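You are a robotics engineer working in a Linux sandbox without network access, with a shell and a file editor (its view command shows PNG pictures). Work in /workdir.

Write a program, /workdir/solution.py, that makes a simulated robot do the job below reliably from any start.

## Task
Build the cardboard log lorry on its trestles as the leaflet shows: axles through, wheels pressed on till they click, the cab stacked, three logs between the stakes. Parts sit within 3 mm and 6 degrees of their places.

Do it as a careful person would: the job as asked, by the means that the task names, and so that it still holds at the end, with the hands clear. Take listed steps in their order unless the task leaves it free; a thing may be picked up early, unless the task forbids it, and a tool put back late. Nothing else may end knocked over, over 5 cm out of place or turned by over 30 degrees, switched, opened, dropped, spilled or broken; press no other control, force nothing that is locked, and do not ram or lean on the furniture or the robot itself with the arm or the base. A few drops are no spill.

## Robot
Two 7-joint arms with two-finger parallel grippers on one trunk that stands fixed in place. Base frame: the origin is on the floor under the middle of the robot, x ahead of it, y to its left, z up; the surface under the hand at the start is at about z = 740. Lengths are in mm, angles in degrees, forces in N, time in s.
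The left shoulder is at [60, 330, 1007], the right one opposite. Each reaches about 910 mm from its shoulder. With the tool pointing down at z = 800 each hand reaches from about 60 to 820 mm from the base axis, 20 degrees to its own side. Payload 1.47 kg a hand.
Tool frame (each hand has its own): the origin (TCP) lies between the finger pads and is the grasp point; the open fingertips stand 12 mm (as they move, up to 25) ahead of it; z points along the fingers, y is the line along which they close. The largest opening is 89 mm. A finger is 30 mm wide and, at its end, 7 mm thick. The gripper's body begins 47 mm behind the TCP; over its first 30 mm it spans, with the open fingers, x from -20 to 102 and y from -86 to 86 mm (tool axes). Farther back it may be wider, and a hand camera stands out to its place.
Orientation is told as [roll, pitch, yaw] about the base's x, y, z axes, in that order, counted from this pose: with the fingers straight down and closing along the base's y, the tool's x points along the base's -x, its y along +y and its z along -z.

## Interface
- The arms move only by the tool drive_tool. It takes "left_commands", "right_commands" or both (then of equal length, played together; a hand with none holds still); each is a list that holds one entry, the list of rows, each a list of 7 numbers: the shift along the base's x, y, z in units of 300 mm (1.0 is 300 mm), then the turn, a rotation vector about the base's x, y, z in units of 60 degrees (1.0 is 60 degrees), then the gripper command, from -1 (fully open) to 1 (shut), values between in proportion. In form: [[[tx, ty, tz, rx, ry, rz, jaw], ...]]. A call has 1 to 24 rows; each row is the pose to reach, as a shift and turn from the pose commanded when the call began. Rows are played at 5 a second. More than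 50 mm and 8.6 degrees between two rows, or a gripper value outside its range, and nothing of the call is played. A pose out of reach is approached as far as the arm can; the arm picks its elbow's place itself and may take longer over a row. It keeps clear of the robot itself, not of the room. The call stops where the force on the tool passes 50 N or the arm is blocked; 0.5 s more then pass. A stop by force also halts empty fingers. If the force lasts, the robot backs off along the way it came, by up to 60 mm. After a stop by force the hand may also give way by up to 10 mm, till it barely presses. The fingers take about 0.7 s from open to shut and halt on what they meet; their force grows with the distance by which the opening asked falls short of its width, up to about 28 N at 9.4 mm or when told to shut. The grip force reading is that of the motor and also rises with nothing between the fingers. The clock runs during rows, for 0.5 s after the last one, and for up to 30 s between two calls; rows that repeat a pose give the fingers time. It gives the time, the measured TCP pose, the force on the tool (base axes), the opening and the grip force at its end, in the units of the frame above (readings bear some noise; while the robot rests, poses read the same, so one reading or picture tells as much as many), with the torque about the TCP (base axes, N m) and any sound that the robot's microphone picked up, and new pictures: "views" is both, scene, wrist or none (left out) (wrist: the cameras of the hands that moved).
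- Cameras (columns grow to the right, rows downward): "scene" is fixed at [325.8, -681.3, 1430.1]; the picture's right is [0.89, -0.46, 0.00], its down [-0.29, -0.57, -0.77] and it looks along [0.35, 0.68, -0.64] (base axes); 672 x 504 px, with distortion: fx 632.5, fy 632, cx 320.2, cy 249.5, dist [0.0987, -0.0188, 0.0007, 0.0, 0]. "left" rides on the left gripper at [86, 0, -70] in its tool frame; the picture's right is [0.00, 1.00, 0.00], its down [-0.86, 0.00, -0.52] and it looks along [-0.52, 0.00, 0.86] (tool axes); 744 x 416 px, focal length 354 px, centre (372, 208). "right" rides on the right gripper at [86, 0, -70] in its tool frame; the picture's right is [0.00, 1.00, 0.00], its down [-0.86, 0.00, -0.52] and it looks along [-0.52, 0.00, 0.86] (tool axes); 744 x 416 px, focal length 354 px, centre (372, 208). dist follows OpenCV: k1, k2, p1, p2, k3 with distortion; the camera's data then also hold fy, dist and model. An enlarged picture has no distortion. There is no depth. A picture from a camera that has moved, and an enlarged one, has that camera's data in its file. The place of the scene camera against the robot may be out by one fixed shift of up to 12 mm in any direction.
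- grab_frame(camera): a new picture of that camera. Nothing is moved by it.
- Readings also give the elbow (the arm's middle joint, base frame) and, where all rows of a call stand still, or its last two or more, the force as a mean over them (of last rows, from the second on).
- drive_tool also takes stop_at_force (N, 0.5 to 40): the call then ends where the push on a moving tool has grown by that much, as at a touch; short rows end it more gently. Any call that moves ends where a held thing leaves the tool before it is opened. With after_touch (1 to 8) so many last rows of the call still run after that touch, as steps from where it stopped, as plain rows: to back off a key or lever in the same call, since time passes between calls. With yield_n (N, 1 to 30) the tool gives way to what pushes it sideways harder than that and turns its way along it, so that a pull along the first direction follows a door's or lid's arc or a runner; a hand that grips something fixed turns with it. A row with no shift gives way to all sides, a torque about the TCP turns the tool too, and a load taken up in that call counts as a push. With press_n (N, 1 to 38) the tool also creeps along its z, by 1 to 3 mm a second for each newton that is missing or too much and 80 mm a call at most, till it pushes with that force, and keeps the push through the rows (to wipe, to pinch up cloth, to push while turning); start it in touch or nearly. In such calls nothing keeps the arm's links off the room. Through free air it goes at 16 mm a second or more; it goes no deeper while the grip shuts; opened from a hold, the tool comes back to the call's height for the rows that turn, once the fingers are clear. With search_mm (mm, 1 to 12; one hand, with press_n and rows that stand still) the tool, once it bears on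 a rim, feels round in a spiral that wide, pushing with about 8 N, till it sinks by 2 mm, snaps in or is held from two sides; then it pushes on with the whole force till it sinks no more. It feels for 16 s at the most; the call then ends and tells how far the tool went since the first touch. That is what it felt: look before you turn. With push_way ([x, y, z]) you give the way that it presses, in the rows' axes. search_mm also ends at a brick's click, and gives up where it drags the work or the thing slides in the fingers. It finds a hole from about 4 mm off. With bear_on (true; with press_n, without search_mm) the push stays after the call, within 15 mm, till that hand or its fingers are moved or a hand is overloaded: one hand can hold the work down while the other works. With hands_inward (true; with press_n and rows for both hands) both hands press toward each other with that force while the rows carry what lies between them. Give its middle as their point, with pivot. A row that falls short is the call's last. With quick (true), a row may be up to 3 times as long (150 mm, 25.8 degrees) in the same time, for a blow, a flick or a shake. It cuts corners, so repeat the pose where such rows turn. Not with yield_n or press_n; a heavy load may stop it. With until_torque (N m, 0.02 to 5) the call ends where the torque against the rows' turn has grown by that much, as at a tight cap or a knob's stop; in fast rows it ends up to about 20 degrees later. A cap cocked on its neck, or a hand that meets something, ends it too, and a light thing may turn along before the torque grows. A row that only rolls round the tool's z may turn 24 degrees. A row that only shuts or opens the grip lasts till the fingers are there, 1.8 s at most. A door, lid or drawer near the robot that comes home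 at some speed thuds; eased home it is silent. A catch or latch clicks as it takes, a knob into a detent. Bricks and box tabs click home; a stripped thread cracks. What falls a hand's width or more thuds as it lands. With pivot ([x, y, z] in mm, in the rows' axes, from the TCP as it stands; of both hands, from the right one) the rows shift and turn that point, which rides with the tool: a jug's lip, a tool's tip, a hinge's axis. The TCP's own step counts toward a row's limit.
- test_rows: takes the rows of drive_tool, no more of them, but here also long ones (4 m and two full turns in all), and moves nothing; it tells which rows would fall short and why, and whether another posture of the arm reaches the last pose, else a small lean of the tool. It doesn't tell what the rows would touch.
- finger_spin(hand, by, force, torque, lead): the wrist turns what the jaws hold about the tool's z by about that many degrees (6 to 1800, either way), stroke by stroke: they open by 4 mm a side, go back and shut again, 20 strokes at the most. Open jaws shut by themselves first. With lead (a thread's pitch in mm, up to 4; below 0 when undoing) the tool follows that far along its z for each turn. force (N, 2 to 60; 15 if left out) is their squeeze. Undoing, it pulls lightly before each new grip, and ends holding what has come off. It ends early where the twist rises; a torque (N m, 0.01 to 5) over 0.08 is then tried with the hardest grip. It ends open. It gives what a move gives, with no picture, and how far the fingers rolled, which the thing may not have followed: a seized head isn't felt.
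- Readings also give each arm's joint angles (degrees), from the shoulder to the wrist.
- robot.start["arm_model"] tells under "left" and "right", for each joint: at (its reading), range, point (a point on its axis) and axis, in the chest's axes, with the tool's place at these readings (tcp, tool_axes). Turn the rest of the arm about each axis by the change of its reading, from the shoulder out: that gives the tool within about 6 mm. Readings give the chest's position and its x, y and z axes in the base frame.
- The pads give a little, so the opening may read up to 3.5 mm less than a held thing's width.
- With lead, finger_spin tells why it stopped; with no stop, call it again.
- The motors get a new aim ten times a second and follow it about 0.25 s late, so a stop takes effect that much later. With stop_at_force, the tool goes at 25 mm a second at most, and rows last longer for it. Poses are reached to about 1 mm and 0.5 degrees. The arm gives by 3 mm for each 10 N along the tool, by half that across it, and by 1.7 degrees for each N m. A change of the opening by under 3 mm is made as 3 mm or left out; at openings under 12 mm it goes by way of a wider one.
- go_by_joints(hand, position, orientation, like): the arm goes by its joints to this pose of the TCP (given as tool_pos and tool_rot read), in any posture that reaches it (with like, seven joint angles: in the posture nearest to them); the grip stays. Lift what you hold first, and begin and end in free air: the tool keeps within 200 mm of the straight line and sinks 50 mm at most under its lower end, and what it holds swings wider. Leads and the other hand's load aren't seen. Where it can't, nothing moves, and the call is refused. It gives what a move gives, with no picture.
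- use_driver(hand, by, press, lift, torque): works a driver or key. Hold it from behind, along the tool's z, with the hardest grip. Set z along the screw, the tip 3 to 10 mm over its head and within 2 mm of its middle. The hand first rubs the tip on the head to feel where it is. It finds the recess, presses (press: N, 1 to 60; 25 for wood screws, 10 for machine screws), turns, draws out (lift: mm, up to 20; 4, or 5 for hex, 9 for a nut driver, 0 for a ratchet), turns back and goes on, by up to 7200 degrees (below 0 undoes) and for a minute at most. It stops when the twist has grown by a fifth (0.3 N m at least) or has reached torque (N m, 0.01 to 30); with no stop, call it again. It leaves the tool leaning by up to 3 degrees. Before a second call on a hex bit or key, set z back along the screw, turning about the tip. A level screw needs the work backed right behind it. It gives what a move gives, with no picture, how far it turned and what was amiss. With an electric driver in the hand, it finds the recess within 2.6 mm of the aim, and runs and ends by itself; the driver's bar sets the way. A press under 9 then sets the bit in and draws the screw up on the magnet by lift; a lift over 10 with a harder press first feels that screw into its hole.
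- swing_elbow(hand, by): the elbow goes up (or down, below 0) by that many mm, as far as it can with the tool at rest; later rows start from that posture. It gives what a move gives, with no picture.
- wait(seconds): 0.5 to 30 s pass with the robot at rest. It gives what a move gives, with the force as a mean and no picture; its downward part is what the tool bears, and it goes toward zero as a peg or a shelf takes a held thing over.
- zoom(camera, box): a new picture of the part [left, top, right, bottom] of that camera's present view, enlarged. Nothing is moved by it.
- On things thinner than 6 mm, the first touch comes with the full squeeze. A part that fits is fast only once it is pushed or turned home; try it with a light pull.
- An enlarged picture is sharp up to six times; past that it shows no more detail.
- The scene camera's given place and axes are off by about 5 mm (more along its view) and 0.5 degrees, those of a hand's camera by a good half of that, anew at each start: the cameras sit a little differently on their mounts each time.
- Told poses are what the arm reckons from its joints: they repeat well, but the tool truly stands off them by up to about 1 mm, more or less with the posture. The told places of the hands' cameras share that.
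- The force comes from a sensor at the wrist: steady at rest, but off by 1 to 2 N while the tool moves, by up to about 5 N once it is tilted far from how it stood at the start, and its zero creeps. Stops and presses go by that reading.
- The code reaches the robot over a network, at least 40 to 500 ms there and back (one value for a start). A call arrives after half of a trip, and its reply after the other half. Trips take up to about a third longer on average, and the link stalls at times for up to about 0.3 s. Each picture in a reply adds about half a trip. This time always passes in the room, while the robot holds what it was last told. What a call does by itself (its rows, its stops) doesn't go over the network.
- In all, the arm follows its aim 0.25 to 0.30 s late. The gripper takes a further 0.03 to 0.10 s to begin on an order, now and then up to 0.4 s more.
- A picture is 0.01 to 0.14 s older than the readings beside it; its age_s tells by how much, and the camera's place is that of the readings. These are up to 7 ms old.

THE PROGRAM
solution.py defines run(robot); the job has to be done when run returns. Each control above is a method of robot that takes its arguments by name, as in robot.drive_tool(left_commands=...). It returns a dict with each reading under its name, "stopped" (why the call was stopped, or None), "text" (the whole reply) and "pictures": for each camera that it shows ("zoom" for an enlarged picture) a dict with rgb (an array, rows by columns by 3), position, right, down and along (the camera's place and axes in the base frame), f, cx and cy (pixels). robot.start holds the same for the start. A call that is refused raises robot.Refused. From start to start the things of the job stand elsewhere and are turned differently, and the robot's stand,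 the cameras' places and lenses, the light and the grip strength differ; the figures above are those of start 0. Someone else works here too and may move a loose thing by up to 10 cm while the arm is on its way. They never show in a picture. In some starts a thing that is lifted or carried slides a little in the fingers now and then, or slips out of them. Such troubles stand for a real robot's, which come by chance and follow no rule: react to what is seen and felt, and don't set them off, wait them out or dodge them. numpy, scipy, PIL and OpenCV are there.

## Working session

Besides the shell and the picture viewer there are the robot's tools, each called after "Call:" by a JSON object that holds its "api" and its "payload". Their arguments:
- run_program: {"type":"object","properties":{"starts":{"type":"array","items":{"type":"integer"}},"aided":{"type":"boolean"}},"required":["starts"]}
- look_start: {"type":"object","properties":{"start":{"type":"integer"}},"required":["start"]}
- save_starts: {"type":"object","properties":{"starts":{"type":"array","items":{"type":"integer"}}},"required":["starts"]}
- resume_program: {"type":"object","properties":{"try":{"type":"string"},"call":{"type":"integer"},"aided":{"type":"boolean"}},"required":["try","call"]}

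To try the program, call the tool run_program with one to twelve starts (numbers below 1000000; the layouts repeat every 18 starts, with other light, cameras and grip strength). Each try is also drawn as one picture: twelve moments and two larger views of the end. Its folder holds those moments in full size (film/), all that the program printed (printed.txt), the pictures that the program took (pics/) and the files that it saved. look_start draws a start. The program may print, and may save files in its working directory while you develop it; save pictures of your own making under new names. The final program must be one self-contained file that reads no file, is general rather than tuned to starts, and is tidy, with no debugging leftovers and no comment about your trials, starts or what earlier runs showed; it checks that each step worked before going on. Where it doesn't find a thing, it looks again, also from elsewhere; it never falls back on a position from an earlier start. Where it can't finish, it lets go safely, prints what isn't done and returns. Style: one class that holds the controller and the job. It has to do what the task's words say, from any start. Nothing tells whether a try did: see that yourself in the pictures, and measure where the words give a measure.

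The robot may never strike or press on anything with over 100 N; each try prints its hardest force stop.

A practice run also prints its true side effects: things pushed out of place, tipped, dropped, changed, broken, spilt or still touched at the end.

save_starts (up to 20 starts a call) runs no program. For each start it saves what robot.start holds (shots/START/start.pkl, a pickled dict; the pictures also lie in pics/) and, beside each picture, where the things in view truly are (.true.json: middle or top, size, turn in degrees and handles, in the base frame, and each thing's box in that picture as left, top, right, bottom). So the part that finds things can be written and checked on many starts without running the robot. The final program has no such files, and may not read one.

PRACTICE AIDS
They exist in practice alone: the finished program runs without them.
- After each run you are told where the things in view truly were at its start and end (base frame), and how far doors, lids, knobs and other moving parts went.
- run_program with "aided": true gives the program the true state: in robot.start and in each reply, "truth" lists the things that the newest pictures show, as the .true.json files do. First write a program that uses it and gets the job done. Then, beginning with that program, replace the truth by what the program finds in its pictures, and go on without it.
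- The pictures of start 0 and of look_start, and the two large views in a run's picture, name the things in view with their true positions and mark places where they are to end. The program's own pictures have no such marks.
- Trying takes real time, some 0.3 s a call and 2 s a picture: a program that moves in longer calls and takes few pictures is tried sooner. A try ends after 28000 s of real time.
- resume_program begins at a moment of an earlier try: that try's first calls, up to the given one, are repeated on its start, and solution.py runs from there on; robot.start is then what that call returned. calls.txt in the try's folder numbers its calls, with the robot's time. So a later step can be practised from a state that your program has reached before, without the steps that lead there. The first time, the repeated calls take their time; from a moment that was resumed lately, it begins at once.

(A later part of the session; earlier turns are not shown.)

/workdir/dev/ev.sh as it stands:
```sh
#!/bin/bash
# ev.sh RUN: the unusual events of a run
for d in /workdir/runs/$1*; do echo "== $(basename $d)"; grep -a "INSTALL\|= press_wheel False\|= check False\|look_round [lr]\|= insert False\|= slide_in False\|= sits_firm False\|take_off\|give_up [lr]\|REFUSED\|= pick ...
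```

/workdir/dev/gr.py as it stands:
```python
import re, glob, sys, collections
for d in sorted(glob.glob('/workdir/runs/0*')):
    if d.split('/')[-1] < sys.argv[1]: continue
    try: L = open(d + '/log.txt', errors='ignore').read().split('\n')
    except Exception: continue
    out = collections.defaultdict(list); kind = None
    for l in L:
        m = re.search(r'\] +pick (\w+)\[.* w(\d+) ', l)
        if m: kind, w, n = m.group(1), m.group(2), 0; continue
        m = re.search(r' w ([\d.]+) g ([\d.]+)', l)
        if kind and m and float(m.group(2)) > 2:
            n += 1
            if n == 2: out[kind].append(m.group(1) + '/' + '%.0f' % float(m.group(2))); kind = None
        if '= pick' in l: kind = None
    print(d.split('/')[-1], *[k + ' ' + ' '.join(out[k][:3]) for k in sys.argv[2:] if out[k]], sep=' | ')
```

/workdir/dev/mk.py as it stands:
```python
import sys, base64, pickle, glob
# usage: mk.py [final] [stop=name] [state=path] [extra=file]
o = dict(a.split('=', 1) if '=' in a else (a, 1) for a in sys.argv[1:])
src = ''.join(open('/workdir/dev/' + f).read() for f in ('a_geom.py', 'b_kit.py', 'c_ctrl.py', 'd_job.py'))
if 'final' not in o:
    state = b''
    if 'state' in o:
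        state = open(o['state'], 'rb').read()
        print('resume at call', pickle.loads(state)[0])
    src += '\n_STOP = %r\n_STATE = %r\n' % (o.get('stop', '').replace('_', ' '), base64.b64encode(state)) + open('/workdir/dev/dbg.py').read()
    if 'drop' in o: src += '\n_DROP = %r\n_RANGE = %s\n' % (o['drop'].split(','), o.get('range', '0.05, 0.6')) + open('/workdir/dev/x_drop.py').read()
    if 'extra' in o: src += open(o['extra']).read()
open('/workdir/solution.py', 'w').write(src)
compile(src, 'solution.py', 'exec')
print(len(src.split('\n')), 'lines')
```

Call:
{"api": "run_program", "payload": {"starts": [43,19,26]}}

```text
start 43: the program ran to its end; ended at 327 s after 193 calls; force stops 0; side effects: none; picture: runs/028_start43/film.png
truly, at the start (base frame, mm): wheel axle middle [559.0, 247.0, 770.0], turned -93.0 degrees; wheel axle middle [634.0, 247.0, 770.0], turned -93.0 degrees; bonnet middle [596.0, -179.0, 759.0], turned 159.0 degrees; window block middle [639.0, -62.0, 758.0], turned -169.0 degrees; cab roof middle [469.0, -225.0, 760.0], turned -90.0 degrees; stake middle [487.0, -80.0, 773.0], turned -90.0 degrees; stake middle [487.0, -124.0, 773.0], turned -90.0 degrees; stake middle [443.0, -80.0, 773.0], turned -90.0 degrees; stake middle [443.0, -124.0, 773.0], turned -90.0 degrees; log middle [467.0, 345.0, 761.0], turned -90.0 degrees; log middle [467.0, 280.0, 761.0], turned -90.0 degrees; log middle [467.0, 215.0, 761.0], turned -90.0 degrees; wheel middle [559.0, -114.0, 770.0], turned 145.0 degrees; wheel middle [634.0, -114.0, 770.0], turned 145.0 degrees; lorry chassis middle [564.0, 45.0, 803.0], turned -90.0 degrees; lorry board middle [539.0, 45.0, 763.0], turned -90.0 degrees
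truly, at the end (base frame, mm): wheel axle middle [626.0, 45.0, 771.0], turned 180.0 degrees; wheel axle middle [502.0, 45.0, 771.0], turned 180.0 degrees; bonnet middle [589.0, -217.0, 759.0], turned 180.0 degrees; window block middle [429.0, -15.0, 758.0], turned -180.0 degrees; cab roof middle [469.0, -225.0, 760.0], turned -90.0 degrees; stake middle [487.0, -80.0, 773.0], turned -90.0 degrees; stake middle [487.0, -124.0, 773.0], turned -90.0 degrees; stake middle [443.0, -80.0, 773.0], turned -90.0 degrees; stake middle [443.0, -124.0, 773.0], turned -90.0 degrees; log middle [467.0, 345.0, 761.0], turned -90.0 degrees; log middle [467.0, 280.0, 761.0], turned -90.0 degrees; log middle [467.0, 215.0, 761.0], turned -90.0 degrees; wheel middle [502.0, 5.0, 771.0], turned 180.0 degrees; wheel middle [626.0, 5.0, 771.0], turned 180.0 degrees; lorry chassis middle [564.0, 45.0, 803.0], turned -90.0 degrees; lorry board middle [539.0, 45.0, 763.0], turned -90.0 degrees
Stopped: stop
Not done: bonnet, window, roof, stake 1, stake 2, stake 3, stake 4, log 1, log 2, log 3

start 19: the program ran to its end; ended at 291 s after 180 calls; force stops 0; side effects: none; picture: runs/028_start19/film.png
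truly, at the start (base frame, mm): wheel axle middle [509.0, 147.0, 770.0], turned -94.0 degrees; wheel axle middle [584.0, 147.0, 770.0], turned -94.0 degrees; bonnet middle [625.0, -147.0, 759.0], turned 154.0 degrees; window block middle [575.0, -321.0, 758.0], turned 89.0 degrees; cab roof middle [419.0, -325.0, 760.0], turned -90.0 degrees; stake middle [437.0, -180.0, 773.0], turned -90.0 degrees; stake middle [437.0, -224.0, 773.0], turned -90.0 degrees; stake middle [393.0, -180.0, 773.0], turned -90.0 degrees; stake middle [393.0, -224.0, 773.0], turned -90.0 degrees; log middle [417.0, 245.0, 761.0], turned -90.0 degrees; log middle [417.0, 180.0, 761.0], turned -90.0 degrees; log middle [417.0, 115.0, 761.0], turned -90.0 degrees; wheel middle [509.0, -214.0, 770.0], turned 164.0 degrees; wheel middle [584.0, -214.0, 770.0], turned 164.0 degrees; lorry chassis middle [514.0, -55.0, 803.0], turned -90.0 degrees; lorry board middle [489.0, -55.0, 763.0], turned -90.0 degrees
truly, at the end (base frame, mm): wheel axle middle [576.0, -56.0, 771.0], turned 0.0 degrees; wheel axle middle [452.0, -55.0, 771.0], turned 0.0 degrees; bonnet middle [500.0, -377.0, 759.0], turned -180.0 degrees; window block middle [575.0, -321.0, 758.0], turned 89.0 degrees; cab roof middle [419.0, -325.0, 760.0], turned -90.0 degrees; stake middle [437.0, -180.0, 773.0], turned -90.0 degrees; stake middle [437.0, -224.0, 773.0], turned -90.0 degrees; stake middle [393.0, -180.0, 773.0], turned -90.0 degrees; stake middle [393.0, -224.0, 773.0], turned -90.0 degrees; log middle [417.0, 245.0, 761.0], turned -90.0 degrees; log middle [417.0, 115.0, 761.0], turned -90.0 degrees; wheel middle [451.0, -94.0, 771.0], turned 0.0 degrees; wheel middle [575.0, -95.0, 771.0], turned 0.0 degrees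; lorry chassis middle [514.0, -55.0, 803.0], turned -90.0 degrees; lorry board middle [489.0, -55.0, 763.0], turned -90.0 degrees
Stopped: stop
Not done: bonnet, window, roof, stake 1, stake 2, stake 3, stake 4, log 1, log 2, log 3

start 26: the program ran to its end; ended at 353 s after 179 calls; force stops 0; side effects: none; picture: runs/028_start26/film.png
truly, at the start (base frame, mm): wheel axle middle [559.0, 247.0, 770.0], turned -91.0 degrees; wheel axle middle [634.0, 247.0, 770.0], turned -91.0 degrees; bonnet middle [647.0, -54.0, 759.0], turned -71.0 degrees; window block middle [397.0, -229.0, 758.0], turned 82.0 degrees; cab roof middle [469.0, -225.0, 760.0], turned -90.0 degrees; stake middle [487.0, -80.0, 773.0], turned -90.0 degrees; stake middle [487.0, -124.0, 773.0], turned -90.0 degrees; stake middle [443.0, -80.0, 773.0], turned -90.0 degrees; stake middle [443.0, -124.0, 773.0], turned -90.0 degrees; log middle [467.0, 345.0, 761.0], turned -90.0 degrees; log middle [467.0, 280.0, 761.0], turned -90.0 degrees; log middle [467.0, 215.0, 761.0], turned -90.0 degrees; wheel middle [559.0, -114.0, 770.0], turned 97.0 degrees; wheel middle [634.0, -114.0, 770.0], turned 97.0 degrees; lorry chassis middle [564.0, 45.0, 803.0], turned -90.0 degrees; lorry board middle [539.0, 45.0, 763.0], turned -90.0 degrees
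truly, at the end (base frame, mm): wheel axle middle [625.0, 45.0, 771.0], turned 0.0 degrees; wheel axle middle [501.0, 46.0, 771.0], turned 180.0 degrees; bonnet middle [662.0, -205.0, 759.0], turned -90.0 degrees; window block middle [397.0, -229.0, 758.0], turned 82.0 degrees; cab roof middle [469.0, -225.0, 760.0], turned -90.0 degrees; stake middle [487.0, -80.0, 773.0], turned -90.0 degrees; stake middle [487.0, -124.0, 773.0], turned -90.0 degrees; stake middle [443.0, -80.0, 773.0], turned -90.0 degrees; stake middle [443.0, -124.0, 773.0], turned -90.0 degrees; log middle [467.0, 345.0, 761.0], turned -90.0 degrees; log middle [467.0, 280.0, 761.0], turned -90.0 degrees; log middle [467.0, 215.0, 761.0], turned -90.0 degrees; wheel middle [501.0, 7.0, 771.0], turned 0.0 degrees; wheel middle [625.0, 6.0, 771.0], turned 180.0 degrees; lorry chassis middle [563.0, 46.0, 803.0], turned -90.0 degrees; lorry board middle [539.0, 45.0, 763.0], turned -90.0 degrees
Stopped: stop
Not done: bonnet, window, roof, stake 1, stake 2, stake 3, stake 4, log 1, log 2, log 3
```

```bash
cd /workdir/dev; python gr.py 028 axle wheel; W=400 ./ev.sh 028; grep -a "held axle\|held wheel" ../runs/028_*/log.txt | sed 's/.*start//; s/.log.txt:\[[ 0-9.]*\] *//' | cut -c1-140; for r in ../runs/028_*; do grep -a "heard: snap" $r/log.txt | grep -a ">L" | sed 's/.* F \(\[[^]]*\]\).*/\1/' | tr '\n' ' '; done; echo; for r in ../runs/027_*; do grep -a "heard: snap" $r/log.txt | grep -a ">L" | sed 's/.* F \(\[[^]]*\]\).*/\1/' | tr '\n' ' '; echo; done
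```

```text
028_start19 | axle 40.5/10 40.5/10 | wheel 43.2/16 43.2/16
028_start26 | axle 40.7/12 40.7/14 | wheel 43.2/17 43.2/17
028_start43 | axle 40.0/11 40.5/11 | wheel 43.1/22 43.1/22
== 028_start19

20 # front axle: 20 set_aside bonnet[ 130.9 -103. -0.4] plan(right 1.1 w56 ro | 27 put_back right | 

== 028_start26

22 # front axle: 22 set_aside bonnet[118.8 -95. -0.4] plan(right 0.2 w68 room | 29 put_back right | 

== 028_start43

21 # front axle: 21 set_aside bonnet[ 52.8 -234.9 0.1] plan(right 0.8 w56 roo | 28 put_back right | 33 set_aside window[ 99.9 -107.3 -0.3] plan(right 0.4 w52 ro | 40 put_back right | 

19fit#3 held axle at [-36.79 128.54  24.1 ] d [ 0.45 -0.08  0.02] r [ 0.19 -0.52 -0.18] q 0.84 n 215 0.7s
19fit#8 held axle at [ 86.44 128.04  23.72] d [1.02 0.03 1.22] r [-0.1  -0.53  0.12] q 0.88 n 219 0.7s
19fit#13 held wheel at [-38.25 -66.84  24.96] d [ 0.92 -0.14 -0.29] r [ 0.17  0.37 -0.  ] q 0.72 n 96 0.4s
19fit#17 held wheel at [ 86.21 -68.59  24.36] d [ 0.64  0.   -0.28] r [-0.02  0.04  0.05] q 0.71 n 94 0.3s
26fit#3 held axle at [-37.   128.42  24.18] d [ 1.05 -0.1   0.13] r [ 0.31 -0.14 -0.42] q 0.84 n 212 0.7s
26fit#8 held axle at [ 84.91 128.95  24.26] d [ 0.62 -0.13  0.32] r [ 0.34 -0.33 -0.42] q 0.85 n 209 0.7s
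26fit#13 held wheel at [-38.06 -67.44  23.99] d [-0.14 -0.14  0.12] r [ 0.21  0.18 -0.07] q 0.68 n 91 0.4s
26fit#17 held wheel at [ 86.19 -67.81  24.27] d [ 0.39 -0.21  0.79] r [ 0.41 -0.3  -0.34] q 0.73 n 97 0.4s
43fit#4 held axle at [-36.92 128.43  22.95] d [-0.48  0.09  1.09] r [-0.15  0.01  0.07] q 0.81 n 199 0.7s
43fit#9 held axle at [ 86.65 128.19  23.95] d [0.55 0.27 0.65] r [-0.6  -0.41  0.58] q 0.79 n 193 0.7s
43fit#14 held wheel at [-37.24 -67.74  24.38] d [ 0.44  0.09 -0.39] r [-0.04  0.61 -0.13] q 0.66 n 87 0.4s
43fit#18 held wheel at [ 87.22 -68.49  24.75] d [ 0.37 -0.06  0.32] r [ 0.22  0.55 -0.33] q 0.65 n 86 0.4s
[-0.7  18.7   0.79] [-1.11 17.81  1.1 ] [-0.01 20.8  -0.37] [-0.02 19.9   0.64] [-2.23 19.9   0.87] [-1.93 19.7   0.96] 
[-0.72 16.9   1.47] [-0.84 20.1   0.86] 
[-0.93 18.5   0.43] [-3.04 18.41  0.99] 
[-0.56 20.11 -1.17] [ 0.32 21.4  -0.37] 
[-0.29 23.3   0.29] [-0.47 19.5   0.68] 
[-2.31 20.31  1.91] [-2.43 19.31  1.23] 
[-2.05 23.4   1.09] [-0.24 18.3  -0.32] 
```

```bash
cd /workdir/dev; python mk.py
```

```text
1872 lines
```

Call:
{"api": "run_program", "payload": {"starts": [49,50,51,52,53,54,55,56,57,58,59,60]}}

```text
start 49: the program ran to its end; ended at 796 s after 444 calls; force stops 0; side effects: none; picture: runs/029_start49/film.png
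truly, at the start (base frame, mm): wheel axle middle [609.0, 197.0, 770.0], turned -95.0 degrees; wheel axle middle [684.0, 197.0, 770.0], turned -95.0 degrees; bonnet middle [720.0, -243.0, 759.0], turned -106.0 degrees; window block middle [709.0, -103.0, 758.0], turned -68.0 degrees; cab roof middle [519.0, -275.0, 760.0], turned -90.0 degrees; stake middle [537.0, -130.0, 773.0], turned -90.0 degrees; stake middle [537.0, -174.0, 773.0], turned -90.0 degrees; stake middle [493.0, -130.0, 773.0], turned -90.0 degrees; stake middle [493.0, -174.0, 773.0], turned -90.0 degrees; log middle [517.0, 295.0, 761.0], turned -90.0 degrees; log middle [517.0, 230.0, 761.0], turned -90.0 degrees; log middle [517.0, 165.0, 761.0], turned -90.0 degrees; wheel middle [609.0, -164.0, 770.0], turned 161.0 degrees; wheel middle [684.0, -164.0, 770.0], turned 161.0 degrees; lorry chassis middle [614.0, -5.0, 803.0], turned -90.0 degrees; lorry board middle [589.0, -5.0, 763.0], turned -90.0 degrees
truly, at the end (base frame, mm): wheel axle middle [677.0, -6.0, 771.0], turned -180.0 degrees; wheel axle middle [553.0, -6.0, 771.0], turned -180.0 degrees; bonnet middle [551.0, -6.0, 804.0], turned -90.0 degrees; window block middle [563.0, -6.0, 825.0], turned -90.0 degrees; cab roof middle [563.0, -6.0, 839.0], turned -90.0 degrees; stake middle [619.0, 18.0, 807.0], turned -82.0 degrees; stake middle [619.0, -31.0, 807.0], turned -83.0 degrees; stake middle [687.0, 18.0, 807.0], turned -78.0 degrees; stake middle [687.0, -30.0, 807.0], turned -85.0 degrees; log middle [653.0, -7.0, 820.0], turned -90.0 degrees; log middle [653.0, 2.0, 802.0], turned -90.0 degrees; log middle [653.0, -17.0, 802.0], turned -90.0 degrees; wheel middle [553.0, -46.0, 771.0], turned 180.0 degrees; wheel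 middle [677.0, -46.0, 771.0], turned 180.0 degrees; lorry chassis middle [615.0, -6.0, 803.0], turned -90.0 degrees; lorry board middle [589.0, -5.0, 763.0], turned -90.0 degrees
The lorry is built.

start 50: the program ran to its end; ended at 672 s after 431 calls; force stops 0; side effects: none; picture: runs/029_start50/film.png
truly, at the start (base frame, mm): wheel axle middle [659.0, 247.0, 770.0], turned -92.0 degrees; wheel axle middle [734.0, 247.0, 770.0], turned -92.0 degrees; bonnet middle [776.0, -224.0, 759.0], turned 99.0 degrees; window block middle [535.0, -297.0, 758.0], turned -114.0 degrees; cab roof middle [569.0, -225.0, 760.0], turned -90.0 degrees; stake middle [587.0, -80.0, 773.0], turned -90.0 degrees; stake middle [587.0, -124.0, 773.0], turned -90.0 degrees; stake middle [543.0, -80.0, 773.0], turned -90.0 degrees; stake middle [543.0, -124.0, 773.0], turned -90.0 degrees; log middle [567.0, 345.0, 761.0], turned -90.0 degrees; log middle [567.0, 280.0, 761.0], turned -90.0 degrees; log middle [567.0, 215.0, 761.0], turned -90.0 degrees; wheel middle [659.0, -114.0, 770.0], turned 124.0 degrees; wheel middle [734.0, -114.0, 770.0], turned 124.0 degrees; lorry chassis middle [664.0, 45.0, 803.0], turned -90.0 degrees; lorry board middle [639.0, 45.0, 763.0], turned -90.0 degrees
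truly, at the end (base frame, mm): wheel axle middle [726.0, 45.0, 771.0], turned 180.0 degrees; wheel axle middle [602.0, 45.0, 771.0], turned 180.0 degrees; bonnet middle [600.0, 46.0, 804.0], turned -91.0 degrees; window block middle [612.0, 45.0, 825.0], turned -90.0 degrees; cab roof middle [612.0, 45.0, 839.0], turned -90.0 degrees; stake middle [668.0, 69.0, 807.0], turned -79.0 degrees; stake middle [668.0, 20.0, 807.0], turned -64.0 degrees; stake middle [736.0, 68.0, 807.0], turned -109.0 degrees; stake middle [736.0, 20.0, 807.0], turned -84.0 degrees; log middle [702.0, 44.0, 819.0], turned -90.0 degrees; log middle [702.0, 55.0, 802.0], turned -90.0 degrees; log middle [702.0, 33.0, 803.0], turned -90.0 degrees; wheel middle [602.0, 6.0, 771.0], turned 0.0 degrees; wheel middle [726.0, 6.0, 771.0], turned 180.0 degrees; lorry chassis middle [664.0, 45.0, 803.0], turned -90.0 degrees; lorry board middle [639.0, 45.0, 763.0], turned -90.0 degrees
The lorry is built.

start 51: the program ran to its end; ended at 663 s after 418 calls; force stops 0; side effects: none; picture: runs/029_start51/film.png
truly, at the start (base frame, mm): wheel axle middle [659.0, 247.0, 770.0], turned -90.0 degrees; wheel axle middle [734.0, 247.0, 770.0], turned -90.0 degrees; bonnet middle [707.0, -223.0, 759.0], turned 142.0 degrees; window block middle [482.0, -27.0, 756.0], turned -14.0 degrees; cab roof middle [569.0, -225.0, 760.0], turned -90.0 degrees; stake middle [587.0, -80.0, 773.0], turned -90.0 degrees; stake middle [587.0, -124.0, 773.0], turned -90.0 degrees; stake middle [543.0, -80.0, 773.0], turned -90.0 degrees; stake middle [543.0, -124.0, 773.0], turned -90.0 degrees; log middle [567.0, 345.0, 761.0], turned -90.0 degrees; log middle [567.0, 280.0,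 761.0], turned -90.0 degrees; log middle [567.0, 215.0, 761.0], turned -90.0 degrees; wheel middle [659.0, -114.0, 770.0], turned 71.0 degrees; wheel middle [734.0, -114.0, 770.0], turned 71.0 degrees
truly, at the end (base frame, mm): wheel axle middle [726.0, 44.0, 771.0], turned 0.0 degrees; wheel axle middle [602.0, 45.0, 771.0], turned -180.0 degrees; bonnet middle [599.0, 45.0, 804.0], turned -91.0 degrees; window block middle [612.0, 44.0, 825.0], turned -90.0 degrees; cab roof middle [611.0, 45.0, 839.0], turned -90.0 degrees; stake middle [668.0, 69.0, 807.0], turned -79.0 degrees; stake middle [668.0, 20.0, 807.0], turned -66.0 degrees; stake middle [736.0, 69.0, 807.0], turned -109.0 degrees; stake middle [736.0, 20.0, 807.0], turned -85.0 degrees; log middle [702.0, 44.0, 819.0], turned -90.0 degrees; log middle [701.0, 56.0, 803.0], turned -89.0 degrees; log middle [702.0, 33.0, 802.0], turned -90.0 degrees; wheel middle [602.0, 6.0, 771.0], turned 0.0 degrees; wheel middle [726.0, 5.0, 771.0], turned -180.0 degrees; lorry chassis middle [664.0, 45.0, 803.0], turned -90.0 degrees; lorry board middle [639.0, 45.0, 763.0], turned -90.0 degrees
The lorry is built.

start 52: the program ran to its end; ended at 491 s after 226 calls; force stops 0; side effects: none; picture: runs/029_start52/film.png
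truly, at the start (base frame, mm): wheel axle middle [559.0, 97.0, 770.0], turned -91.0 degrees; wheel axle middle [634.0, 97.0, 770.0], turned -91.0 degrees; bonnet middle [696.0, -367.0, 758.0], turned 124.0 degrees; window block middle [397.0, -356.0, 758.0], turned 6.0 degrees; cab roof middle [469.0, -375.0, 760.0], turned -90.0 degrees; stake middle [487.0, -230.0, 773.0], turned -90.0 degrees; stake middle [487.0, -274.0, 773.0], turned -90.0 degrees; stake middle [443.0, -230.0, 773.0], turned -90.0 degrees; stake middle [443.0, -274.0, 773.0], turned -90.0 degrees; log middle [467.0, 195.0, 761.0], turned -90.0 degrees; log middle [467.0, 130.0, 761.0], turned -90.0 degrees; log middle [467.0, 65.0, 761.0], turned -90.0 degrees; wheel middle [559.0, -264.0, 770.0], turned 110.0 degrees; wheel middle [634.0, -264.0, 770.0], turned 110.0 degrees; lorry chassis middle [564.0, -105.0, 803.0], turned -90.0 degrees; lorry board middle [539.0, -105.0, 763.0], turned -90.0 degrees
truly, at the end (base frame, mm): wheel axle middle [626.0, -103.0, 771.0], turned -8.0 degrees; wheel axle middle [502.0, -104.0, 771.0], turned -176.0 degrees; bonnet middle [696.0, -367.0, 758.0], turned 124.0 degrees; window block middle [397.0, -356.0, 758.0], turned 6.0 degrees; cab roof middle [469.0, -375.0, 760.0], turned -90.0 degrees; stake middle [487.0, -230.0, 773.0], turned -90.0 degrees; stake middle [487.0, -274.0, 773.0], turned -90.0 degrees; stake middle [443.0, -230.0, 773.0], turned -90.0 degrees; stake middle [443.0, -274.0, 773.0], turned -90.0 degrees; log middle [467.0, 195.0, 761.0], turned -90.0 degrees; log middle [467.0, 130.0, 761.0], turned -90.0 degrees; log middle [467.0, 65.0, 761.0], turned -90.0 degrees; wheel middle [559.0, -264.0, 770.0], turned 88.0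 degrees; wheel middle [634.0, -264.0, 770.0], turned 88.0 degrees; lorry chassis middle [564.0, -105.0, 803.0], turned -90.0 degrees; lorry board middle [539.0, -105.0, 763.0], turned -90.0 degrees
Stopped: no wheel was found
Not done: front wheel, rear wheel, bonnet, window, roof, stake 1, stake 2, stake 3, stake 4, log 1, log 2, log 3

start 53: the program ran to its end; ended at 641 s after 432 calls; force stops 0; side effects: none; picture: runs/029_start53/film.png
truly, at the start (base frame, mm): wheel axle middle [609.0, 147.0, 770.0], turned -90.0 degrees; wheel axle middle [684.0, 147.0, 770.0], turned -90.0 degrees; bonnet middle [650.0, -276.0, 759.0], turned -5.0 degrees; window block middle [452.0, -365.0, 758.0], turned -179.0 degrees; cab roof middle [519.0, -325.0, 760.0], turned -90.0 degrees; stake middle [537.0, -180.0, 773.0], turned -90.0 degrees; stake middle [537.0, -224.0, 773.0], turned -90.0 degrees; stake middle [493.0, -180.0, 773.0], turned -90.0 degrees; stake middle [493.0, -224.0, 773.0], turned -90.0 degrees; log middle [517.0, 245.0, 761.0], turned -90.0 degrees; log middle [517.0, 180.0, 761.0], turned -90.0 degrees; log middle [517.0, 115.0, 761.0], turned -90.0 degrees; wheel middle [609.0, -214.0, 770.0], turned 61.0 degrees; wheel middle [684.0, -214.0, 770.0], turned 61.0 degrees; lorry chassis middle [614.0, -55.0, 803.0], turned -90.0 degrees; lorry board middle [589.0, -55.0, 763.0], turned -90.0 degrees
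truly, at the end (base frame, mm): wheel axle middle [676.0, -56.0, 771.0], turned 0.0 degrees; wheel axle middle [552.0, -56.0, 771.0], turned 180.0 degrees; bonnet middle [549.0, -55.0, 804.0], turned -90.0 degrees; window block middle [561.0, -55.0, 825.0], turned -90.0 degrees; cab roof middle [562.0, -55.0, 839.0], turned -90.0 degrees; stake middle [617.0, -30.0, 807.0], turned -81.0 degrees; stake middle [617.0, -80.0, 807.0], turned -82.0 degrees; stake middle [686.0, -30.0, 807.0], turned -85.0 degrees; stake middle [685.0, -81.0, 807.0], turned -85.0 degrees; log middle [652.0, -55.0, 818.0], turned -90.0 degrees; log middle [652.0, -43.0, 803.0], turned -90.0 degrees; log middle [652.0, -67.0, 803.0], turned -90.0 degrees; wheel middle [551.0, -95.0, 771.0], turned 0.0 degrees; wheel middle [675.0, -95.0, 771.0], turned 180.0 degrees; lorry chassis middle [614.0, -55.0, 803.0], turned -90.0 degrees; lorry board middle [589.0, -55.0, 763.0], turned -90.0 degrees
The lorry is built.

start 54: the program ran to its end; ended at 650 s after 459 calls; force stops 0; side effects: none; picture: runs/029_start54/film.png
truly, at the start (base frame, mm): wheel axle middle [609.0, 197.0, 770.0], turned -94.0 degrees; wheel axle middle [684.0, 197.0, 770.0], turned -94.0 degrees; bonnet middle [706.0, -105.0, 759.0], turned 8.0 degrees; window block middle [656.0, -265.0, 758.0], turned 147.0 degrees; cab roof middle [519.0, -275.0, 760.0], turned -90.0 degrees; stake middle [537.0, -130.0, 773.0], turned -90.0 degrees; stake middle [537.0, -174.0, 773.0], turned -90.0 degrees; stake middle [493.0, -130.0, 773.0], turned -90.0 degrees; stake middle [493.0, -174.0, 773.0], turned -90.0 degrees; log middle [517.0, 295.0, 761.0], turned -90.0 degrees; log middle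 [517.0, 230.0, 761.0], turned -90.0 degrees; log middle [517.0, 165.0, 761.0], turned -90.0 degrees; wheel middle [609.0, -164.0, 770.0], turned 160.0 degrees; wheel middle [684.0, -164.0, 770.0], turned 160.0 degrees; lorry chassis middle [614.0, -5.0, 803.0], turned -90.0 degrees; lorry board middle [589.0, -5.0, 763.0], turned -90.0 degrees
truly, at the end (base frame, mm): wheel axle middle [676.0, -6.0, 771.0], turned 0.0 degrees; wheel axle middle [552.0, -5.0, 771.0], turned 180.0 degrees; bonnet middle [550.0, -4.0, 804.0], turned -91.0 degrees; window block middle [562.0, -5.0, 825.0], turned 90.0 degrees; cab roof middle [562.0, -5.0, 839.0], turned -91.0 degrees; stake middle [618.0, 19.0, 807.0], turned -81.0 degrees; stake middle [686.0, 18.0, 807.0], turned -81.0 degrees; stake middle [618.0, -31.0, 807.0], turned -90.0 degrees; stake middle [685.0, -31.0, 807.0], turned -54.0 degrees; log middle [652.0, -7.0, 820.0], turned -90.0 degrees; log middle [652.0, 2.0, 802.0], turned -90.0 degrees; log middle [652.0, -17.0, 802.0], turned -90.0 degrees; wheel middle [551.0, -44.0, 771.0], turned 180.0 degrees; wheel middle [675.0, -46.0, 771.0], turned 180.0 degrees; lorry chassis middle [614.0, -5.0, 803.0], turned -90.0 degrees; lorry board middle [589.0, -5.0, 763.0], turned -90.0 degrees
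The lorry is built.

start 55: the program ran to its end; ended at 688 s after 434 calls; force stops 0; side effects: none; picture: runs/029_start55/film.png
truly, at the start (base frame, mm): wheel axle middle [509.0, 147.0, 770.0], turned -94.0 degrees; wheel axle middle [584.0, 147.0, 770.0], turned -94.0 degrees; bonnet middle [625.0, -147.0, 759.0], turned 154.0 degrees; window block middle [575.0, -321.0, 758.0], turned 89.0 degrees; cab roof middle [419.0, -325.0, 760.0], turned -90.0 degrees; stake middle [437.0, -180.0, 773.0], turned -90.0 degrees; stake middle [437.0, -224.0, 773.0], turned -90.0 degrees; stake middle [393.0, -180.0, 773.0], turned -90.0 degrees; stake middle [393.0, -224.0, 773.0], turned -90.0 degrees; log middle [417.0, 245.0, 761.0], turned -90.0 degrees; log middle [417.0, 180.0, 761.0], turned -90.0 degrees; log middle [417.0, 115.0, 761.0], turned -90.0 degrees; wheel middle [509.0, -214.0, 770.0], turned 164.0 degrees; wheel middle [584.0, -214.0, 770.0], turned 164.0 degrees; lorry chassis middle [514.0, -55.0, 803.0], turned -90.0 degrees; lorry board middle [489.0, -55.0, 763.0], turned -90.0 degrees
truly, at the end (base frame, mm): wheel axle middle [576.0, -55.0, 771.0], turned 0.0 degrees; wheel axle middle [452.0, -55.0, 771.0], turned 0.0 degrees; bonnet middle [450.0, -55.0, 804.0], turned -90.0 degrees; window block middle [462.0, -55.0, 825.0], turned 90.0 degrees; cab roof middle [462.0, -55.0, 839.0], turned -90.0 degrees; stake middle [518.0, -31.0, 807.0], turned -81.0 degrees; stake middle [586.0, -31.0, 807.0], turned -78.0 degrees; stake middle [518.0, -79.0, 807.0], turned -87.0 degrees; stake middle [586.0, -80.0, 807.0], turned -80.0 degrees; log middle [552.0, -56.0, 820.0], turned -91.0 degrees; log middle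 [552.0, -46.0, 802.0], turned -91.0 degrees; log middle [552.0, -66.0, 802.0], turned -90.0 degrees; wheel middle [452.0, -94.0, 771.0], turned -180.0 degrees; wheel middle [576.0, -94.0, 771.0], turned 0.0 degrees; lorry chassis middle [514.0, -55.0, 803.0], turned -90.0 degrees; lorry board middle [489.0, -55.0, 763.0], turned -90.0 degrees
The lorry is built.

start 56: the program ran to its end; ended at 711 s after 430 calls; force stops 0; side effects: none; picture: runs/029_start56/film.png
truly, at the start (base frame, mm): wheel axle middle [559.0, 197.0, 770.0], turned -90.0 degrees; wheel axle middle [634.0, 197.0, 770.0], turned -90.0 degrees; bonnet middle [591.0, -90.0, 759.0], turned -68.0 degrees; window block middle [383.0, -213.0, 756.0], turned -94.0 degrees; cab roof middle [469.0, -275.0, 760.0], turned -90.0 degrees; stake middle [487.0, -130.0, 773.0], turned -90.0 degrees; stake middle [487.0, -174.0, 773.0], turned -90.0 degrees; stake middle [443.0, -130.0, 773.0], turned -90.0 degrees; stake middle [443.0, -174.0, 773.0], turned -90.0 degrees; log middle [467.0, 295.0, 761.0], turned -90.0 degrees; log middle [467.0, 230.0, 761.0], turned -90.0 degrees; log middle [467.0, 165.0, 761.0], turned -90.0 degrees; wheel middle [559.0, -164.0, 770.0], turned 44.0 degrees; wheel middle [634.0, -164.0, 770.0], turned 44.0 degrees; lorry chassis middle [564.0, -5.0, 803.0], turned -90.0 degrees; lorry board middle [539.0, -5.0, 763.0], turned -90.0 degrees
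truly, at the end (base frame, mm): wheel axle middle [625.0, -4.0, 771.0], turned 0.0 degrees; wheel axle middle [501.0, -5.0, 771.0], turned -180.0 degrees; bonnet middle [499.0, -4.0, 804.0], turned -89.0 degrees; window block middle [512.0, -4.0, 825.0], turned -90.0 degrees; cab roof middle [511.0, -4.0, 839.0], turned -89.0 degrees; stake middle [567.0, 20.0, 807.0], turned -85.0 degrees; stake middle [568.0, -28.0, 807.0], turned -80.0 degrees; stake middle [635.0, 20.0, 807.0], turned -91.0 degrees; stake middle [636.0, -28.0, 807.0], turned -77.0 degrees; log middle [602.0, -5.0, 820.0], turned -90.0 degrees; log middle [602.0, 5.0, 803.0], turned -90.0 degrees; log middle [603.0, -15.0, 803.0], turned -90.0 degrees; wheel middle [625.0, -43.0, 771.0], turned 0.0 degrees; lorry chassis middle [563.0, -4.0, 803.0], turned -90.0 degrees; lorry board middle [539.0, -5.0, 763.0], turned -90.0 degrees
The lorry is built.

start 57: the program ran to its end; ended at 665 s after 463 calls; force stops 0; side effects: none; picture: runs/029_start57/film.png
truly, at the start (base frame, mm): wheel axle middle [509.0, 147.0, 770.0], turned -93.0 degrees; wheel axle middle [584.0, 147.0, 770.0], turned -93.0 degrees; bonnet middle [552.0, -144.0, 759.0], turned 59.0 degrees; window block middle [610.0, -270.0, 758.0], turned 113.0 degrees; cab roof middle [419.0, -325.0, 760.0], turned -90.0 degrees; stake middle [437.0, -180.0, 773.0], turned -90.0 degrees; stake middle [437.0, -224.0, 773.0], turned -90.0 degrees; stake middle [393.0, -180.0, 773.0], turned -90.0 degrees; stake middle [393.0, -224.0, 773.0], turned -90.0 degrees; log middle [417.0, 245.0, 761.0], turned -90.0 degrees; log middle [417.0, 180.0, 761.0], turned -90.0 degrees; log middle [417.0, 115.0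, 761.0], turned -90.0 degrees; wheel middle [509.0, -214.0, 770.0], turned 158.0 degrees; wheel middle [584.0, -214.0, 770.0], turned 158.0 degrees; lorry chassis middle [514.0, -55.0, 803.0], turned -90.0 degrees; lorry board middle [489.0, -55.0, 763.0], turned -90.0 degrees
truly, at the end (base frame, mm): wheel axle middle [577.0, -55.0, 771.0], turned 180.0 degrees; wheel axle middle [453.0, -55.0, 771.0], turned 0.0 degrees; bonnet middle [451.0, -55.0, 804.0], turned -90.0 degrees; window block middle [462.0, -55.0, 825.0], turned 90.0 degrees; cab roof middle [463.0, -54.0, 839.0], turned -90.0 degrees; stake middle [519.0, -31.0, 807.0], turned -81.0 degrees; stake middle [519.0, -80.0, 807.0], turned -83.0 degrees; stake middle [587.0, -31.0, 807.0], turned -81.0 degrees; stake middle [587.0, -80.0, 807.0], turned -83.0 degrees; log middle [553.0, -56.0, 819.0], turned -90.0 degrees; log middle [554.0, -46.0, 803.0], turned -90.0 degrees; log middle [553.0, -67.0, 802.0], turned -90.0 degrees; wheel middle [453.0, -95.0, 771.0], turned 0.0 degrees; wheel middle [577.0, -95.0, 771.0], turned 180.0 degrees; lorry chassis middle [515.0, -55.0, 803.0], turned -90.0 degrees; lorry board middle [489.0, -55.0, 763.0], turned -90.0 degrees
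The lorry is built.

start 58: the program ran to its end; ended at 667 s after 423 calls; force stops 0; side effects: none; picture: runs/029_start58/film.png
truly, at the start (base frame, mm): wheel axle middle [609.0, 197.0, 770.0], turned -94.0 degrees; wheel axle middle [684.0, 197.0, 770.0], turned -94.0 degrees; bonnet middle [738.0, -233.0, 759.0], turned 109.0 degrees; window block middle [589.0, -275.0, 758.0], turned -90.0 degrees; cab roof middle [519.0, -275.0, 760.0], turned -90.0 degrees; stake middle [537.0, -130.0, 773.0], turned -90.0 degrees; stake middle [537.0, -174.0, 773.0], turned -90.0 degrees; stake middle [493.0, -130.0, 773.0], turned -90.0 degrees; stake middle [493.0, -174.0, 773.0], turned -90.0 degrees; log middle [517.0, 295.0, 761.0], turned -90.0 degrees; log middle [517.0, 230.0, 761.0], turned -90.0 degrees; log middle [517.0, 165.0, 761.0], turned -90.0 degrees; wheel middle [609.0, -164.0, 770.0], turned 150.0 degrees; wheel middle [684.0, -164.0, 770.0], turned 150.0 degrees; lorry chassis middle [614.0, -5.0, 803.0], turned -90.0 degrees; lorry board middle [589.0, -5.0, 763.0], turned -90.0 degrees
truly, at the end (base frame, mm): wheel axle middle [676.0, -6.0, 771.0], turned -1.0 degrees; wheel axle middle [552.0, -4.0, 771.0], turned 179.0 degrees; bonnet middle [550.0, -4.0, 804.0], turned -90.0 degrees; window block middle [562.0, -4.0, 825.0], turned -90.0 degrees; cab roof middle [562.0, -4.0, 839.0], turned -91.0 degrees; stake middle [618.0, 19.0, 807.0], turned -86.0 degrees; stake middle [617.0, -29.0, 807.0], turned -83.0 degrees; stake middle [686.0, 18.0, 807.0], turned -78.0 degrees; stake middle [685.0, -29.0, 807.0], turned -83.0 degrees; log middle [652.0, -6.0, 820.0], turned -91.0 degrees; log middle [652.0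, 4.0, 802.0], turned -91.0 degrees; log middle [652.0, -16.0, 802.0], turned -91.0 degrees; wheel middle [551.0, -43.0, 771.0], turned -1.0 degrees; wheel middle [675.0, -45.0, 771.0], turned 179.0 degrees; lorry chassis middle [614.0, -5.0, 803.0], turned -91.0 degrees; lorry board middle [589.0, -5.0, 763.0], turned -90.0 degrees
The lorry is built.

start 59: the program ran to its end; ended at 729 s after 448 calls; force stops 0; side effects: none; picture: runs/029_start59/film.png
truly, at the start (base frame, mm): wheel axle middle [659.0, 197.0, 770.0], turned -92.0 degrees; wheel axle middle [734.0, 197.0, 770.0], turned -92.0 degrees; bonnet middle [757.0, -247.0, 759.0], turned -132.0 degrees; window block middle [500.0, -246.0, 758.0], turned 41.0 degrees; cab roof middle [569.0, -275.0, 760.0], turned -90.0 degrees; stake middle [587.0, -130.0, 773.0], turned -90.0 degrees; stake middle [587.0, -174.0, 773.0], turned -90.0 degrees; stake middle [543.0, -130.0, 773.0], turned -90.0 degrees; stake middle [543.0, -174.0, 773.0], turned -90.0 degrees; log middle [567.0, 295.0, 761.0], turned -90.0 degrees; log middle [567.0, 230.0, 761.0], turned -90.0 degrees; log middle [567.0, 165.0, 761.0], turned -90.0 degrees; wheel middle [659.0, -164.0, 770.0], turned 105.0 degrees; wheel middle [734.0, -164.0, 770.0], turned 105.0 degrees; lorry chassis middle [664.0, -5.0, 803.0], turned -90.0 degrees; lorry board middle [639.0, -5.0, 763.0], turned -90.0 degrees
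truly, at the end (base frame, mm): wheel axle middle [726.0, -7.0, 771.0], turned 180.0 degrees; wheel axle middle [602.0, -5.0, 771.0], turned 180.0 degrees; bonnet middle [600.0, -5.0, 804.0], turned -91.0 degrees; window block middle [613.0, -5.0, 825.0], turned 89.0 degrees; cab roof middle [612.0, -6.0, 839.0], turned -90.0 degrees; stake middle [668.0, 18.0, 807.0], turned -58.0 degrees; stake middle [668.0, -31.0, 807.0], turned -85.0 degrees; stake middle [736.0, 17.0, 807.0], turned -110.0 degrees; stake middle [736.0, -31.0, 807.0], turned -83.0 degrees; log middle [703.0, -8.0, 820.0], turned -90.0 degrees; log middle [703.0, 2.0, 802.0], turned -90.0 degrees; log middle [703.0, -18.0, 803.0], turned -90.0 degrees; wheel middle [602.0, -44.0, 771.0], turned 180.0 degrees; wheel middle [726.0, -46.0, 771.0], turned 180.0 degrees; lorry chassis middle [664.0, -6.0, 803.0], turned -90.0 degrees; lorry board middle [639.0, -5.0, 763.0], turned -90.0 degrees
The lorry is built.

start 60: the program ran to its end; ended at 803 s after 427 calls; force stops 0; side effects: none; picture: runs/029_start60/film.png
truly, at the start (base frame, mm): wheel axle middle [559.0, 197.0, 770.0], turned -93.0 degrees; wheel axle middle [634.0, 197.0, 770.0], turned -93.0 degrees; bonnet middle [695.0, -232.0, 758.0], turned -83.0 degrees; window block middle [593.0, -236.0, 758.0], turned -39.0 degrees; cab roof middle [469.0, -275.0, 760.0], turned -90.0 degrees; stake middle [487.0, -130.0, 773.0], turned -90.0 degrees; stake middle [487.0, -174.0, 773.0], turned -90.0 degrees; stake middle [443.0, -130.0, 773.0], turned -90.0 degrees; stake middle [443.0, -174.0, 773.0], turned -90.0 degrees; log middle [467.0, 295.0, 761.0], turned -90.0 degrees; log middle [467.0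, 230.0, 761.0], turned -90.0 degrees; log middle [467.0, 165.0, 761.0], turned -90.0 degrees; wheel middle [559.0, -164.0, 770.0], turned 155.0 degrees; wheel middle [634.0, -164.0, 770.0], turned 155.0 degrees; lorry chassis middle [564.0, -5.0, 803.0], turned -90.0 degrees; lorry board middle [539.0, -5.0, 763.0], turned -90.0 degrees
truly, at the end (base frame, mm): wheel axle middle [626.0, -6.0, 771.0], turned 179.0 degrees; wheel axle middle [502.0, -4.0, 771.0], turned 179.0 degrees; bonnet middle [500.0, -4.0, 804.0], turned -91.0 degrees; window block middle [512.0, -4.0, 825.0], turned -91.0 degrees; cab roof middle [512.0, -4.0, 839.0], turned -91.0 degrees; stake middle [568.0, 19.0, 807.0], turned -85.0 degrees; stake middle [567.0, -29.0, 807.0], turned -80.0 degrees; stake middle [636.0, 18.0, 807.0], turned -91.0 degrees; stake middle [635.0, -30.0, 807.0], turned -77.0 degrees; log middle [602.0, -6.0, 819.0], turned -91.0 degrees; log middle [602.0, 5.0, 802.0], turned -91.0 degrees; log middle [602.0, -16.0, 803.0], turned -90.0 degrees; wheel middle [501.0, -44.0, 771.0], turned 179.0 degrees; wheel middle [625.0, -46.0, 771.0], turned 179.0 degrees; lorry chassis middle [564.0, -5.0, 803.0], turned -91.0 degrees; lorry board middle [539.0, -5.0, 763.0], turned -90.0 degrees
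The lorry is built.
```

```bash
cd /workdir/dev; W=420 ./ev.sh 029 | grep -v "^$" | grep -v "^[0-9]* # front axle: [0-9]* set_aside [^|]*| [0-9]* put_back right | $" | cut -c1-420; grep -a "find \|search\|locate" ../runs/029_start52/log.txt | cut -c1-200 | head -40; ls ../runs/029_start52/pics | head -30 | tr '\n' ' '
```

```text
== 029_start49
== 029_start50
161 # bonnet: 161 set_aside bonnet[ 124.9 -271.1 -0.4] plan(right 7.1 w56  | 168 put_back right | 
== 029_start51
== 029_start52
49 # rear axle: 80 look_round left [86.87 39.15 23.69] | 87 = look_round list2 | 
87 # front wheel: 90 = pick False | 90 search wheel [ 19.95 -158.78 21.84] | 90 look_round right [ 19.95 -158.78] | 100 = look_round list4 | 103 = pick False | 103 search wheel [ 94.89 -158.74 21.88] | 103 look_round right [ 40. -158.74] | 112 = look_round list4 | 115 = pick False | 115 search wheel [ 20.03 -158.89 21.89] | 115 look_round right [ 20.03 -158.89] | 124 = look_round list4 | 127 = pick False | 127 search
== 029_start53
== 029_start54
21 # front axle: 21 set_aside bonnet[114.8 -88. -0.4] plan(right 0.3 w56 room | 28 put_back right | 32 = lay_down False | 32 = lay_down False | 36 = lay_down False | 40 = lay_down False | 44 = lay_down False | 47 search axle [ 10.09 -333.1 3.52] | 47 look_round right [ 10.09 -250. ] | 56 = look_round list4 | 
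== 029_start55
== 029_start56
== 029_start57
20 # front axle: 20 set_aside bonnet[ 53.1 -82.9 -0.3] plan(right 0.7 w56 roo | 27 put_back right | 32 set_aside window[ 121. -215. -0.4] plan(right 0.4 w40 roo | 39 put_back right | 
210 # window: 218 heard: thud | 218 = insert False | 218 give_up right window | 218 put_back right | 220 search window [ 83.74 -250.21 80.29] | 220 look_round right [ 40. -250.] | 229 = look_round list4 | 
== 029_start58
== 029_start59
79 # front wheel: 83 = pick False | 83 search wheel [ 19.95 -158.74 21.82] | 83 look_round right [ 19.95 -158.74] | 92 = look_round list4 | 
132 # rear wheel: 155 = slide_in False | 
== 029_start60
[   4    7.3]   locate left True [-1.87 -1.2   1.57] [-0.19 -0.28 -0.01]
[   6   10.6]   locate left True [-0.76  1.25  0.4 ] [ 0.09 -0.08 -0.04]
[  14   30.9]   locate right True [-4.67 -0.43  2.35] [-0.19 -0.6  -0.01]
[  20   43.0]   find chassis 21.4s [([25.0, 0.0, -0.1], 0.0, 0.0)]
[  20   43.0]   find bonnet 3.6s [([145.2, -269.1, 0.4], -145.8, 9.4)]
[  20   43.0]   find roof 11.6s [([-70.0, -270.1, 7.7], 0.0, 0.4)]
[  20   43.0]   find window 1.7s [([-142.0, -251.0, -0.4], 96.3, 0.1)]
[  20   43.0]   find log 3.2s [([-72.1, 170.0, 12.8], 90.0, 0.1), ([-72.0, 235.0, 12.9], 90.0, 0.0), ([-72.1, 300.0, 12.9], 90.0, 0.1)]
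[  20   43.0]   find axle 8.2s [([95.1, 241.2, 21.6], -0.0, 0.0), ([20.1, 241.2, 21.6], -0.0, 0.0)]
[  20   43.0]   find wheel 2.6s [([94.9, -158.7, 21.9], 0.2, 0.6), ([19.9, -158.8, 21.8], 0.1, 0.7)]
[  20   43.0]   find stake 3.3s [([-96.0, -124.9, 25.1], -0.0, 90.1), ([-96.0, -169.0, 25.1], 0.0, 89.9), ([-52.0, -125.0, 24.9], 0.0, 89.8), ([-52.0, -169.0, 25.0], 0.0, 89.7)]
[  51  122.5]   locate left True [-0.83 -1.03 -0.8 ] [ 0.08  0.04 -0.06]
[  62  148.0]     locate left True [0.77 1.21 1.15] [-0.07 -0.04  0.13]
[  90  198.8] search wheel [  19.95 -158.78   21.84]
[  96  214.3]     locate right True [-0.16 -1.66 -0.33] [ 0.13  0.08 -0.01]
[ 100  221.7]   find wheel 0.9s [([20.0, -158.9, 21.9], 0.3, 0.1)]
[ 103  229.5] search wheel [  94.89 -158.74   21.88]
[ 108  238.6]     locate right True [-0.29 -0.83  1.37] [ 0.14 -0.08  0.06]
[ 112  246.0]   find wheel 0.7s [([95.0, -158.9, 21.8], -0.0, 0.2)]
[ 115  253.7] search wheel [  20.03 -158.89   21.89]
[ 124  269.9]   find wheel 0.8s [([20.0, -158.9, 21.8], 0.2, 0.1)]
[ 127  277.6] search wheel [  95.01 -158.85   21.84]
[ 132  286.6]     locate right True [-1.73 -0.45 -0.51] [-0.01 -0.02  0.08]
[ 136  294.2]   find wheel 0.8s [([95.0, -158.9, 21.9], 0.0, 0.0)]
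[ 139  301.8] search wheel [  20.   -158.89   21.83]
[ 148  317.9]   find wheel 1.2s []
[ 158  339.7]   find wheel 0.9s []
[ 168  361.5]   find wheel 1.0s []
[ 179  385.3]     locate right True [-0.69  1.22  0.8 ] [0.   0.   0.11]
[ 179  385.3]   find wheel 1.4s []
[ 179  385.3] = search None cpu 9.5
[ 181  393.3]   locate right True [-0.26 -0.79 -1.39] [-0.08  0.11 -0.26]
[ 182  393.3] search wheel [  95.   -158.9    21.89]
[ 192  411.3]   find wheel 1.2s []
[ 196  422.4]     locate right True [1.54 1.1  0.36] [ 0.07  0.   -0.26]
[ 202  433.4]   find wheel 1.2s []
[ 212  456.2]   find wheel 1.0s []
[ 216  468.1]     locate right True [1.55 0.74 0.45] [ 0.19  0.03 -0.16]
[ 223  480.3]   find wheel 1.4s []
[ 223  480.3] = search None cpu 9.8
000_left.json 000_left.png 000_right.json 000_right.png 000_scene.json 000_scene.png 005_left.json 005_left.png 008_left.json 008_left.png 010_left.json 010_left.png 013_left.json 013_left.png 018_right.json 018_right.png 021_right.json 021_right.png 024_right.json 024_right.png 026_right.json 026_right.png 029_left.json 029_left.png 030_zoom.json 030_zoom.png 040_left.json 040_left.png 041_right.json 041_right.png 
```

```bash
cd /workdir/dev; grep -a "fit#.* wheel" ../runs/029_start52/log.txt | cut -c1-130; echo; grep -a -A4 "\] pick wheel" ../runs/02[789]_*/log.txt | grep -a "fit#" | sed 's/.*start\([0-9]*\).*q \(.*\)/\1:\2/' | tr '\n' '|'; echo; python - <<'E'
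import cv2, numpy as np, glob
fs = sorted(glob.glob('../runs/029_start52/f*_wheel.jpg'))[:3] + sorted(glob.glob('../runs/029_start59/f*_wheel.jpg'))[:1]
print(fs)
ims=[cv2.resize(cv2.imread(f),None,fx=.85,fy=.85) for f in fs]
cv2.imwrite('m.jpg', np.vstack([np.hstack(ims[:2]),np.hstack(ims[2:])]))
E
```

```text
[  90  198.8]   fit#13 wheel at [  19.94 -158.91   21.85] d [-0.01 -0.13  0.02] r [0.06 0.   0.26] q 0.22 n 11
[  90  198.8]   fit#14 wheel at [  20.75 -158.66   21.86] d [0.8  0.11 0.03] r [ 0.82 -0.    0.18] q 0.26 n 13
[ 103  229.5]   fit#15 wheel at [  94.42 -159.21   21.91] d [-0.47 -0.47  0.03] r [ 0.04  0.   -0.29] q 0.24 n 12
[ 103  229.5]   fit#16 wheel at [  94.45 -158.96   21.87] d [-0.45 -0.22 -0.01] r [ 0.74  0.01 -0.44] q 0.28 n 14
[ 115  253.7]   fit#17 wheel at [  20.   -159.21   21.96] d [-0.03 -0.33  0.07] r [ 0.02  0.   -0.03] q 0.18 n 9
[ 115  253.7]   fit#18 wheel at [  20.32 -159.06   21.98] d [ 0.28 -0.17  0.09] r [ 0.45  0.   -0.4 ] q 0.28 n 14
[ 127  277.6]   fit#19 wheel at [  95.21 -158.98   21.92] d [ 0.2  -0.13  0.08] r [ 0.1  -0.   -0.23] q 0.34 n 17
[ 127  277.6]   fit#20 wheel at [  94.72 -158.98   21.92] d [-0.3  -0.13  0.08] r [ 0.29 -0.    0.02] q 0.28 n 14
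[ 139  301.8]   fit#21 wheel at [  20.5  -159.11   21.9 ] d [ 0.5  -0.22  0.07] r [0.03 0.   0.14] q 0.24 n 12
[ 139  301.8]   fit#22 wheel at [  19.94 -158.8    21.9 ] d [-0.06  0.1   0.07] r [ 0.91 -0.    0.14] q 0.22 n 11
[ 182  393.3]   fit#23 wheel at [  95.34 -159.17   21.92] d [ 0.33 -0.27  0.03] r [-0.29 -0.    0.1 ] q 0.38 n 19
[ 182  393.3]   fit#24 wheel at [  95.31 -159.15   21.88] d [ 0.31 -0.25 -0.  ] r [-0.32  0.    0.14] q 0.38 n 19

43:0.78 n 39|43:0.92 n 46|44:0.74 n 37|44:0.86 n 43|45:0.80 n 40|45:0.92 n 46|46:0.88 n 44|46:0.92 n 46|47:0.90 n 45|47:0.88 n 44|48:0.86 n 43|48:0.82 n 41|19:0.70 n 35|19:0.90 n 45|26:0.86 n 43|26:0.90 n 45|43:0.82 n 41|43:0.80 n 40|49:0.76 n 38|49:0.84 n 42|50:0.84 n 42|50:0.90 n 45|51:0.78 n 39|51:0.84 n 42|52:0.22 n 11|52:0.26 n 13|52:0.24 n 12|52:0.28 n 14|52:0.18 n 9|52:0.28 n 14|52:0.34 n 17|52:0.28 n 14|52:0.24 n 12|52:0.22 n 11|52:0.38 n 19|52:0.38 n 19|53:0.78 n 39|53:0.92 n 46|54:0.82 n 41|54:1.00 n 50|55:0.74 n 37|55:0.72 n 36|56:0.90 n 45|56:0.90 n 45|57:0.72 n 36|57:0.84 n 42|58:0.90 n 45|58:0.92 n 46|59:0.48 n 24|59:0.46 n 23|59:0.44 n 22|59:0.54 n 27|59:0.46 n 23|59:0.58 n 29|60:0.82 n 41|60:0.98 n 49|
['../runs/029_start52/f013_wheel.jpg', '../runs/029_start52/f014_wheel.jpg', '../runs/029_start52/f015_wheel.jpg', '../runs/029_start59/f011_wheel.jpg']
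```

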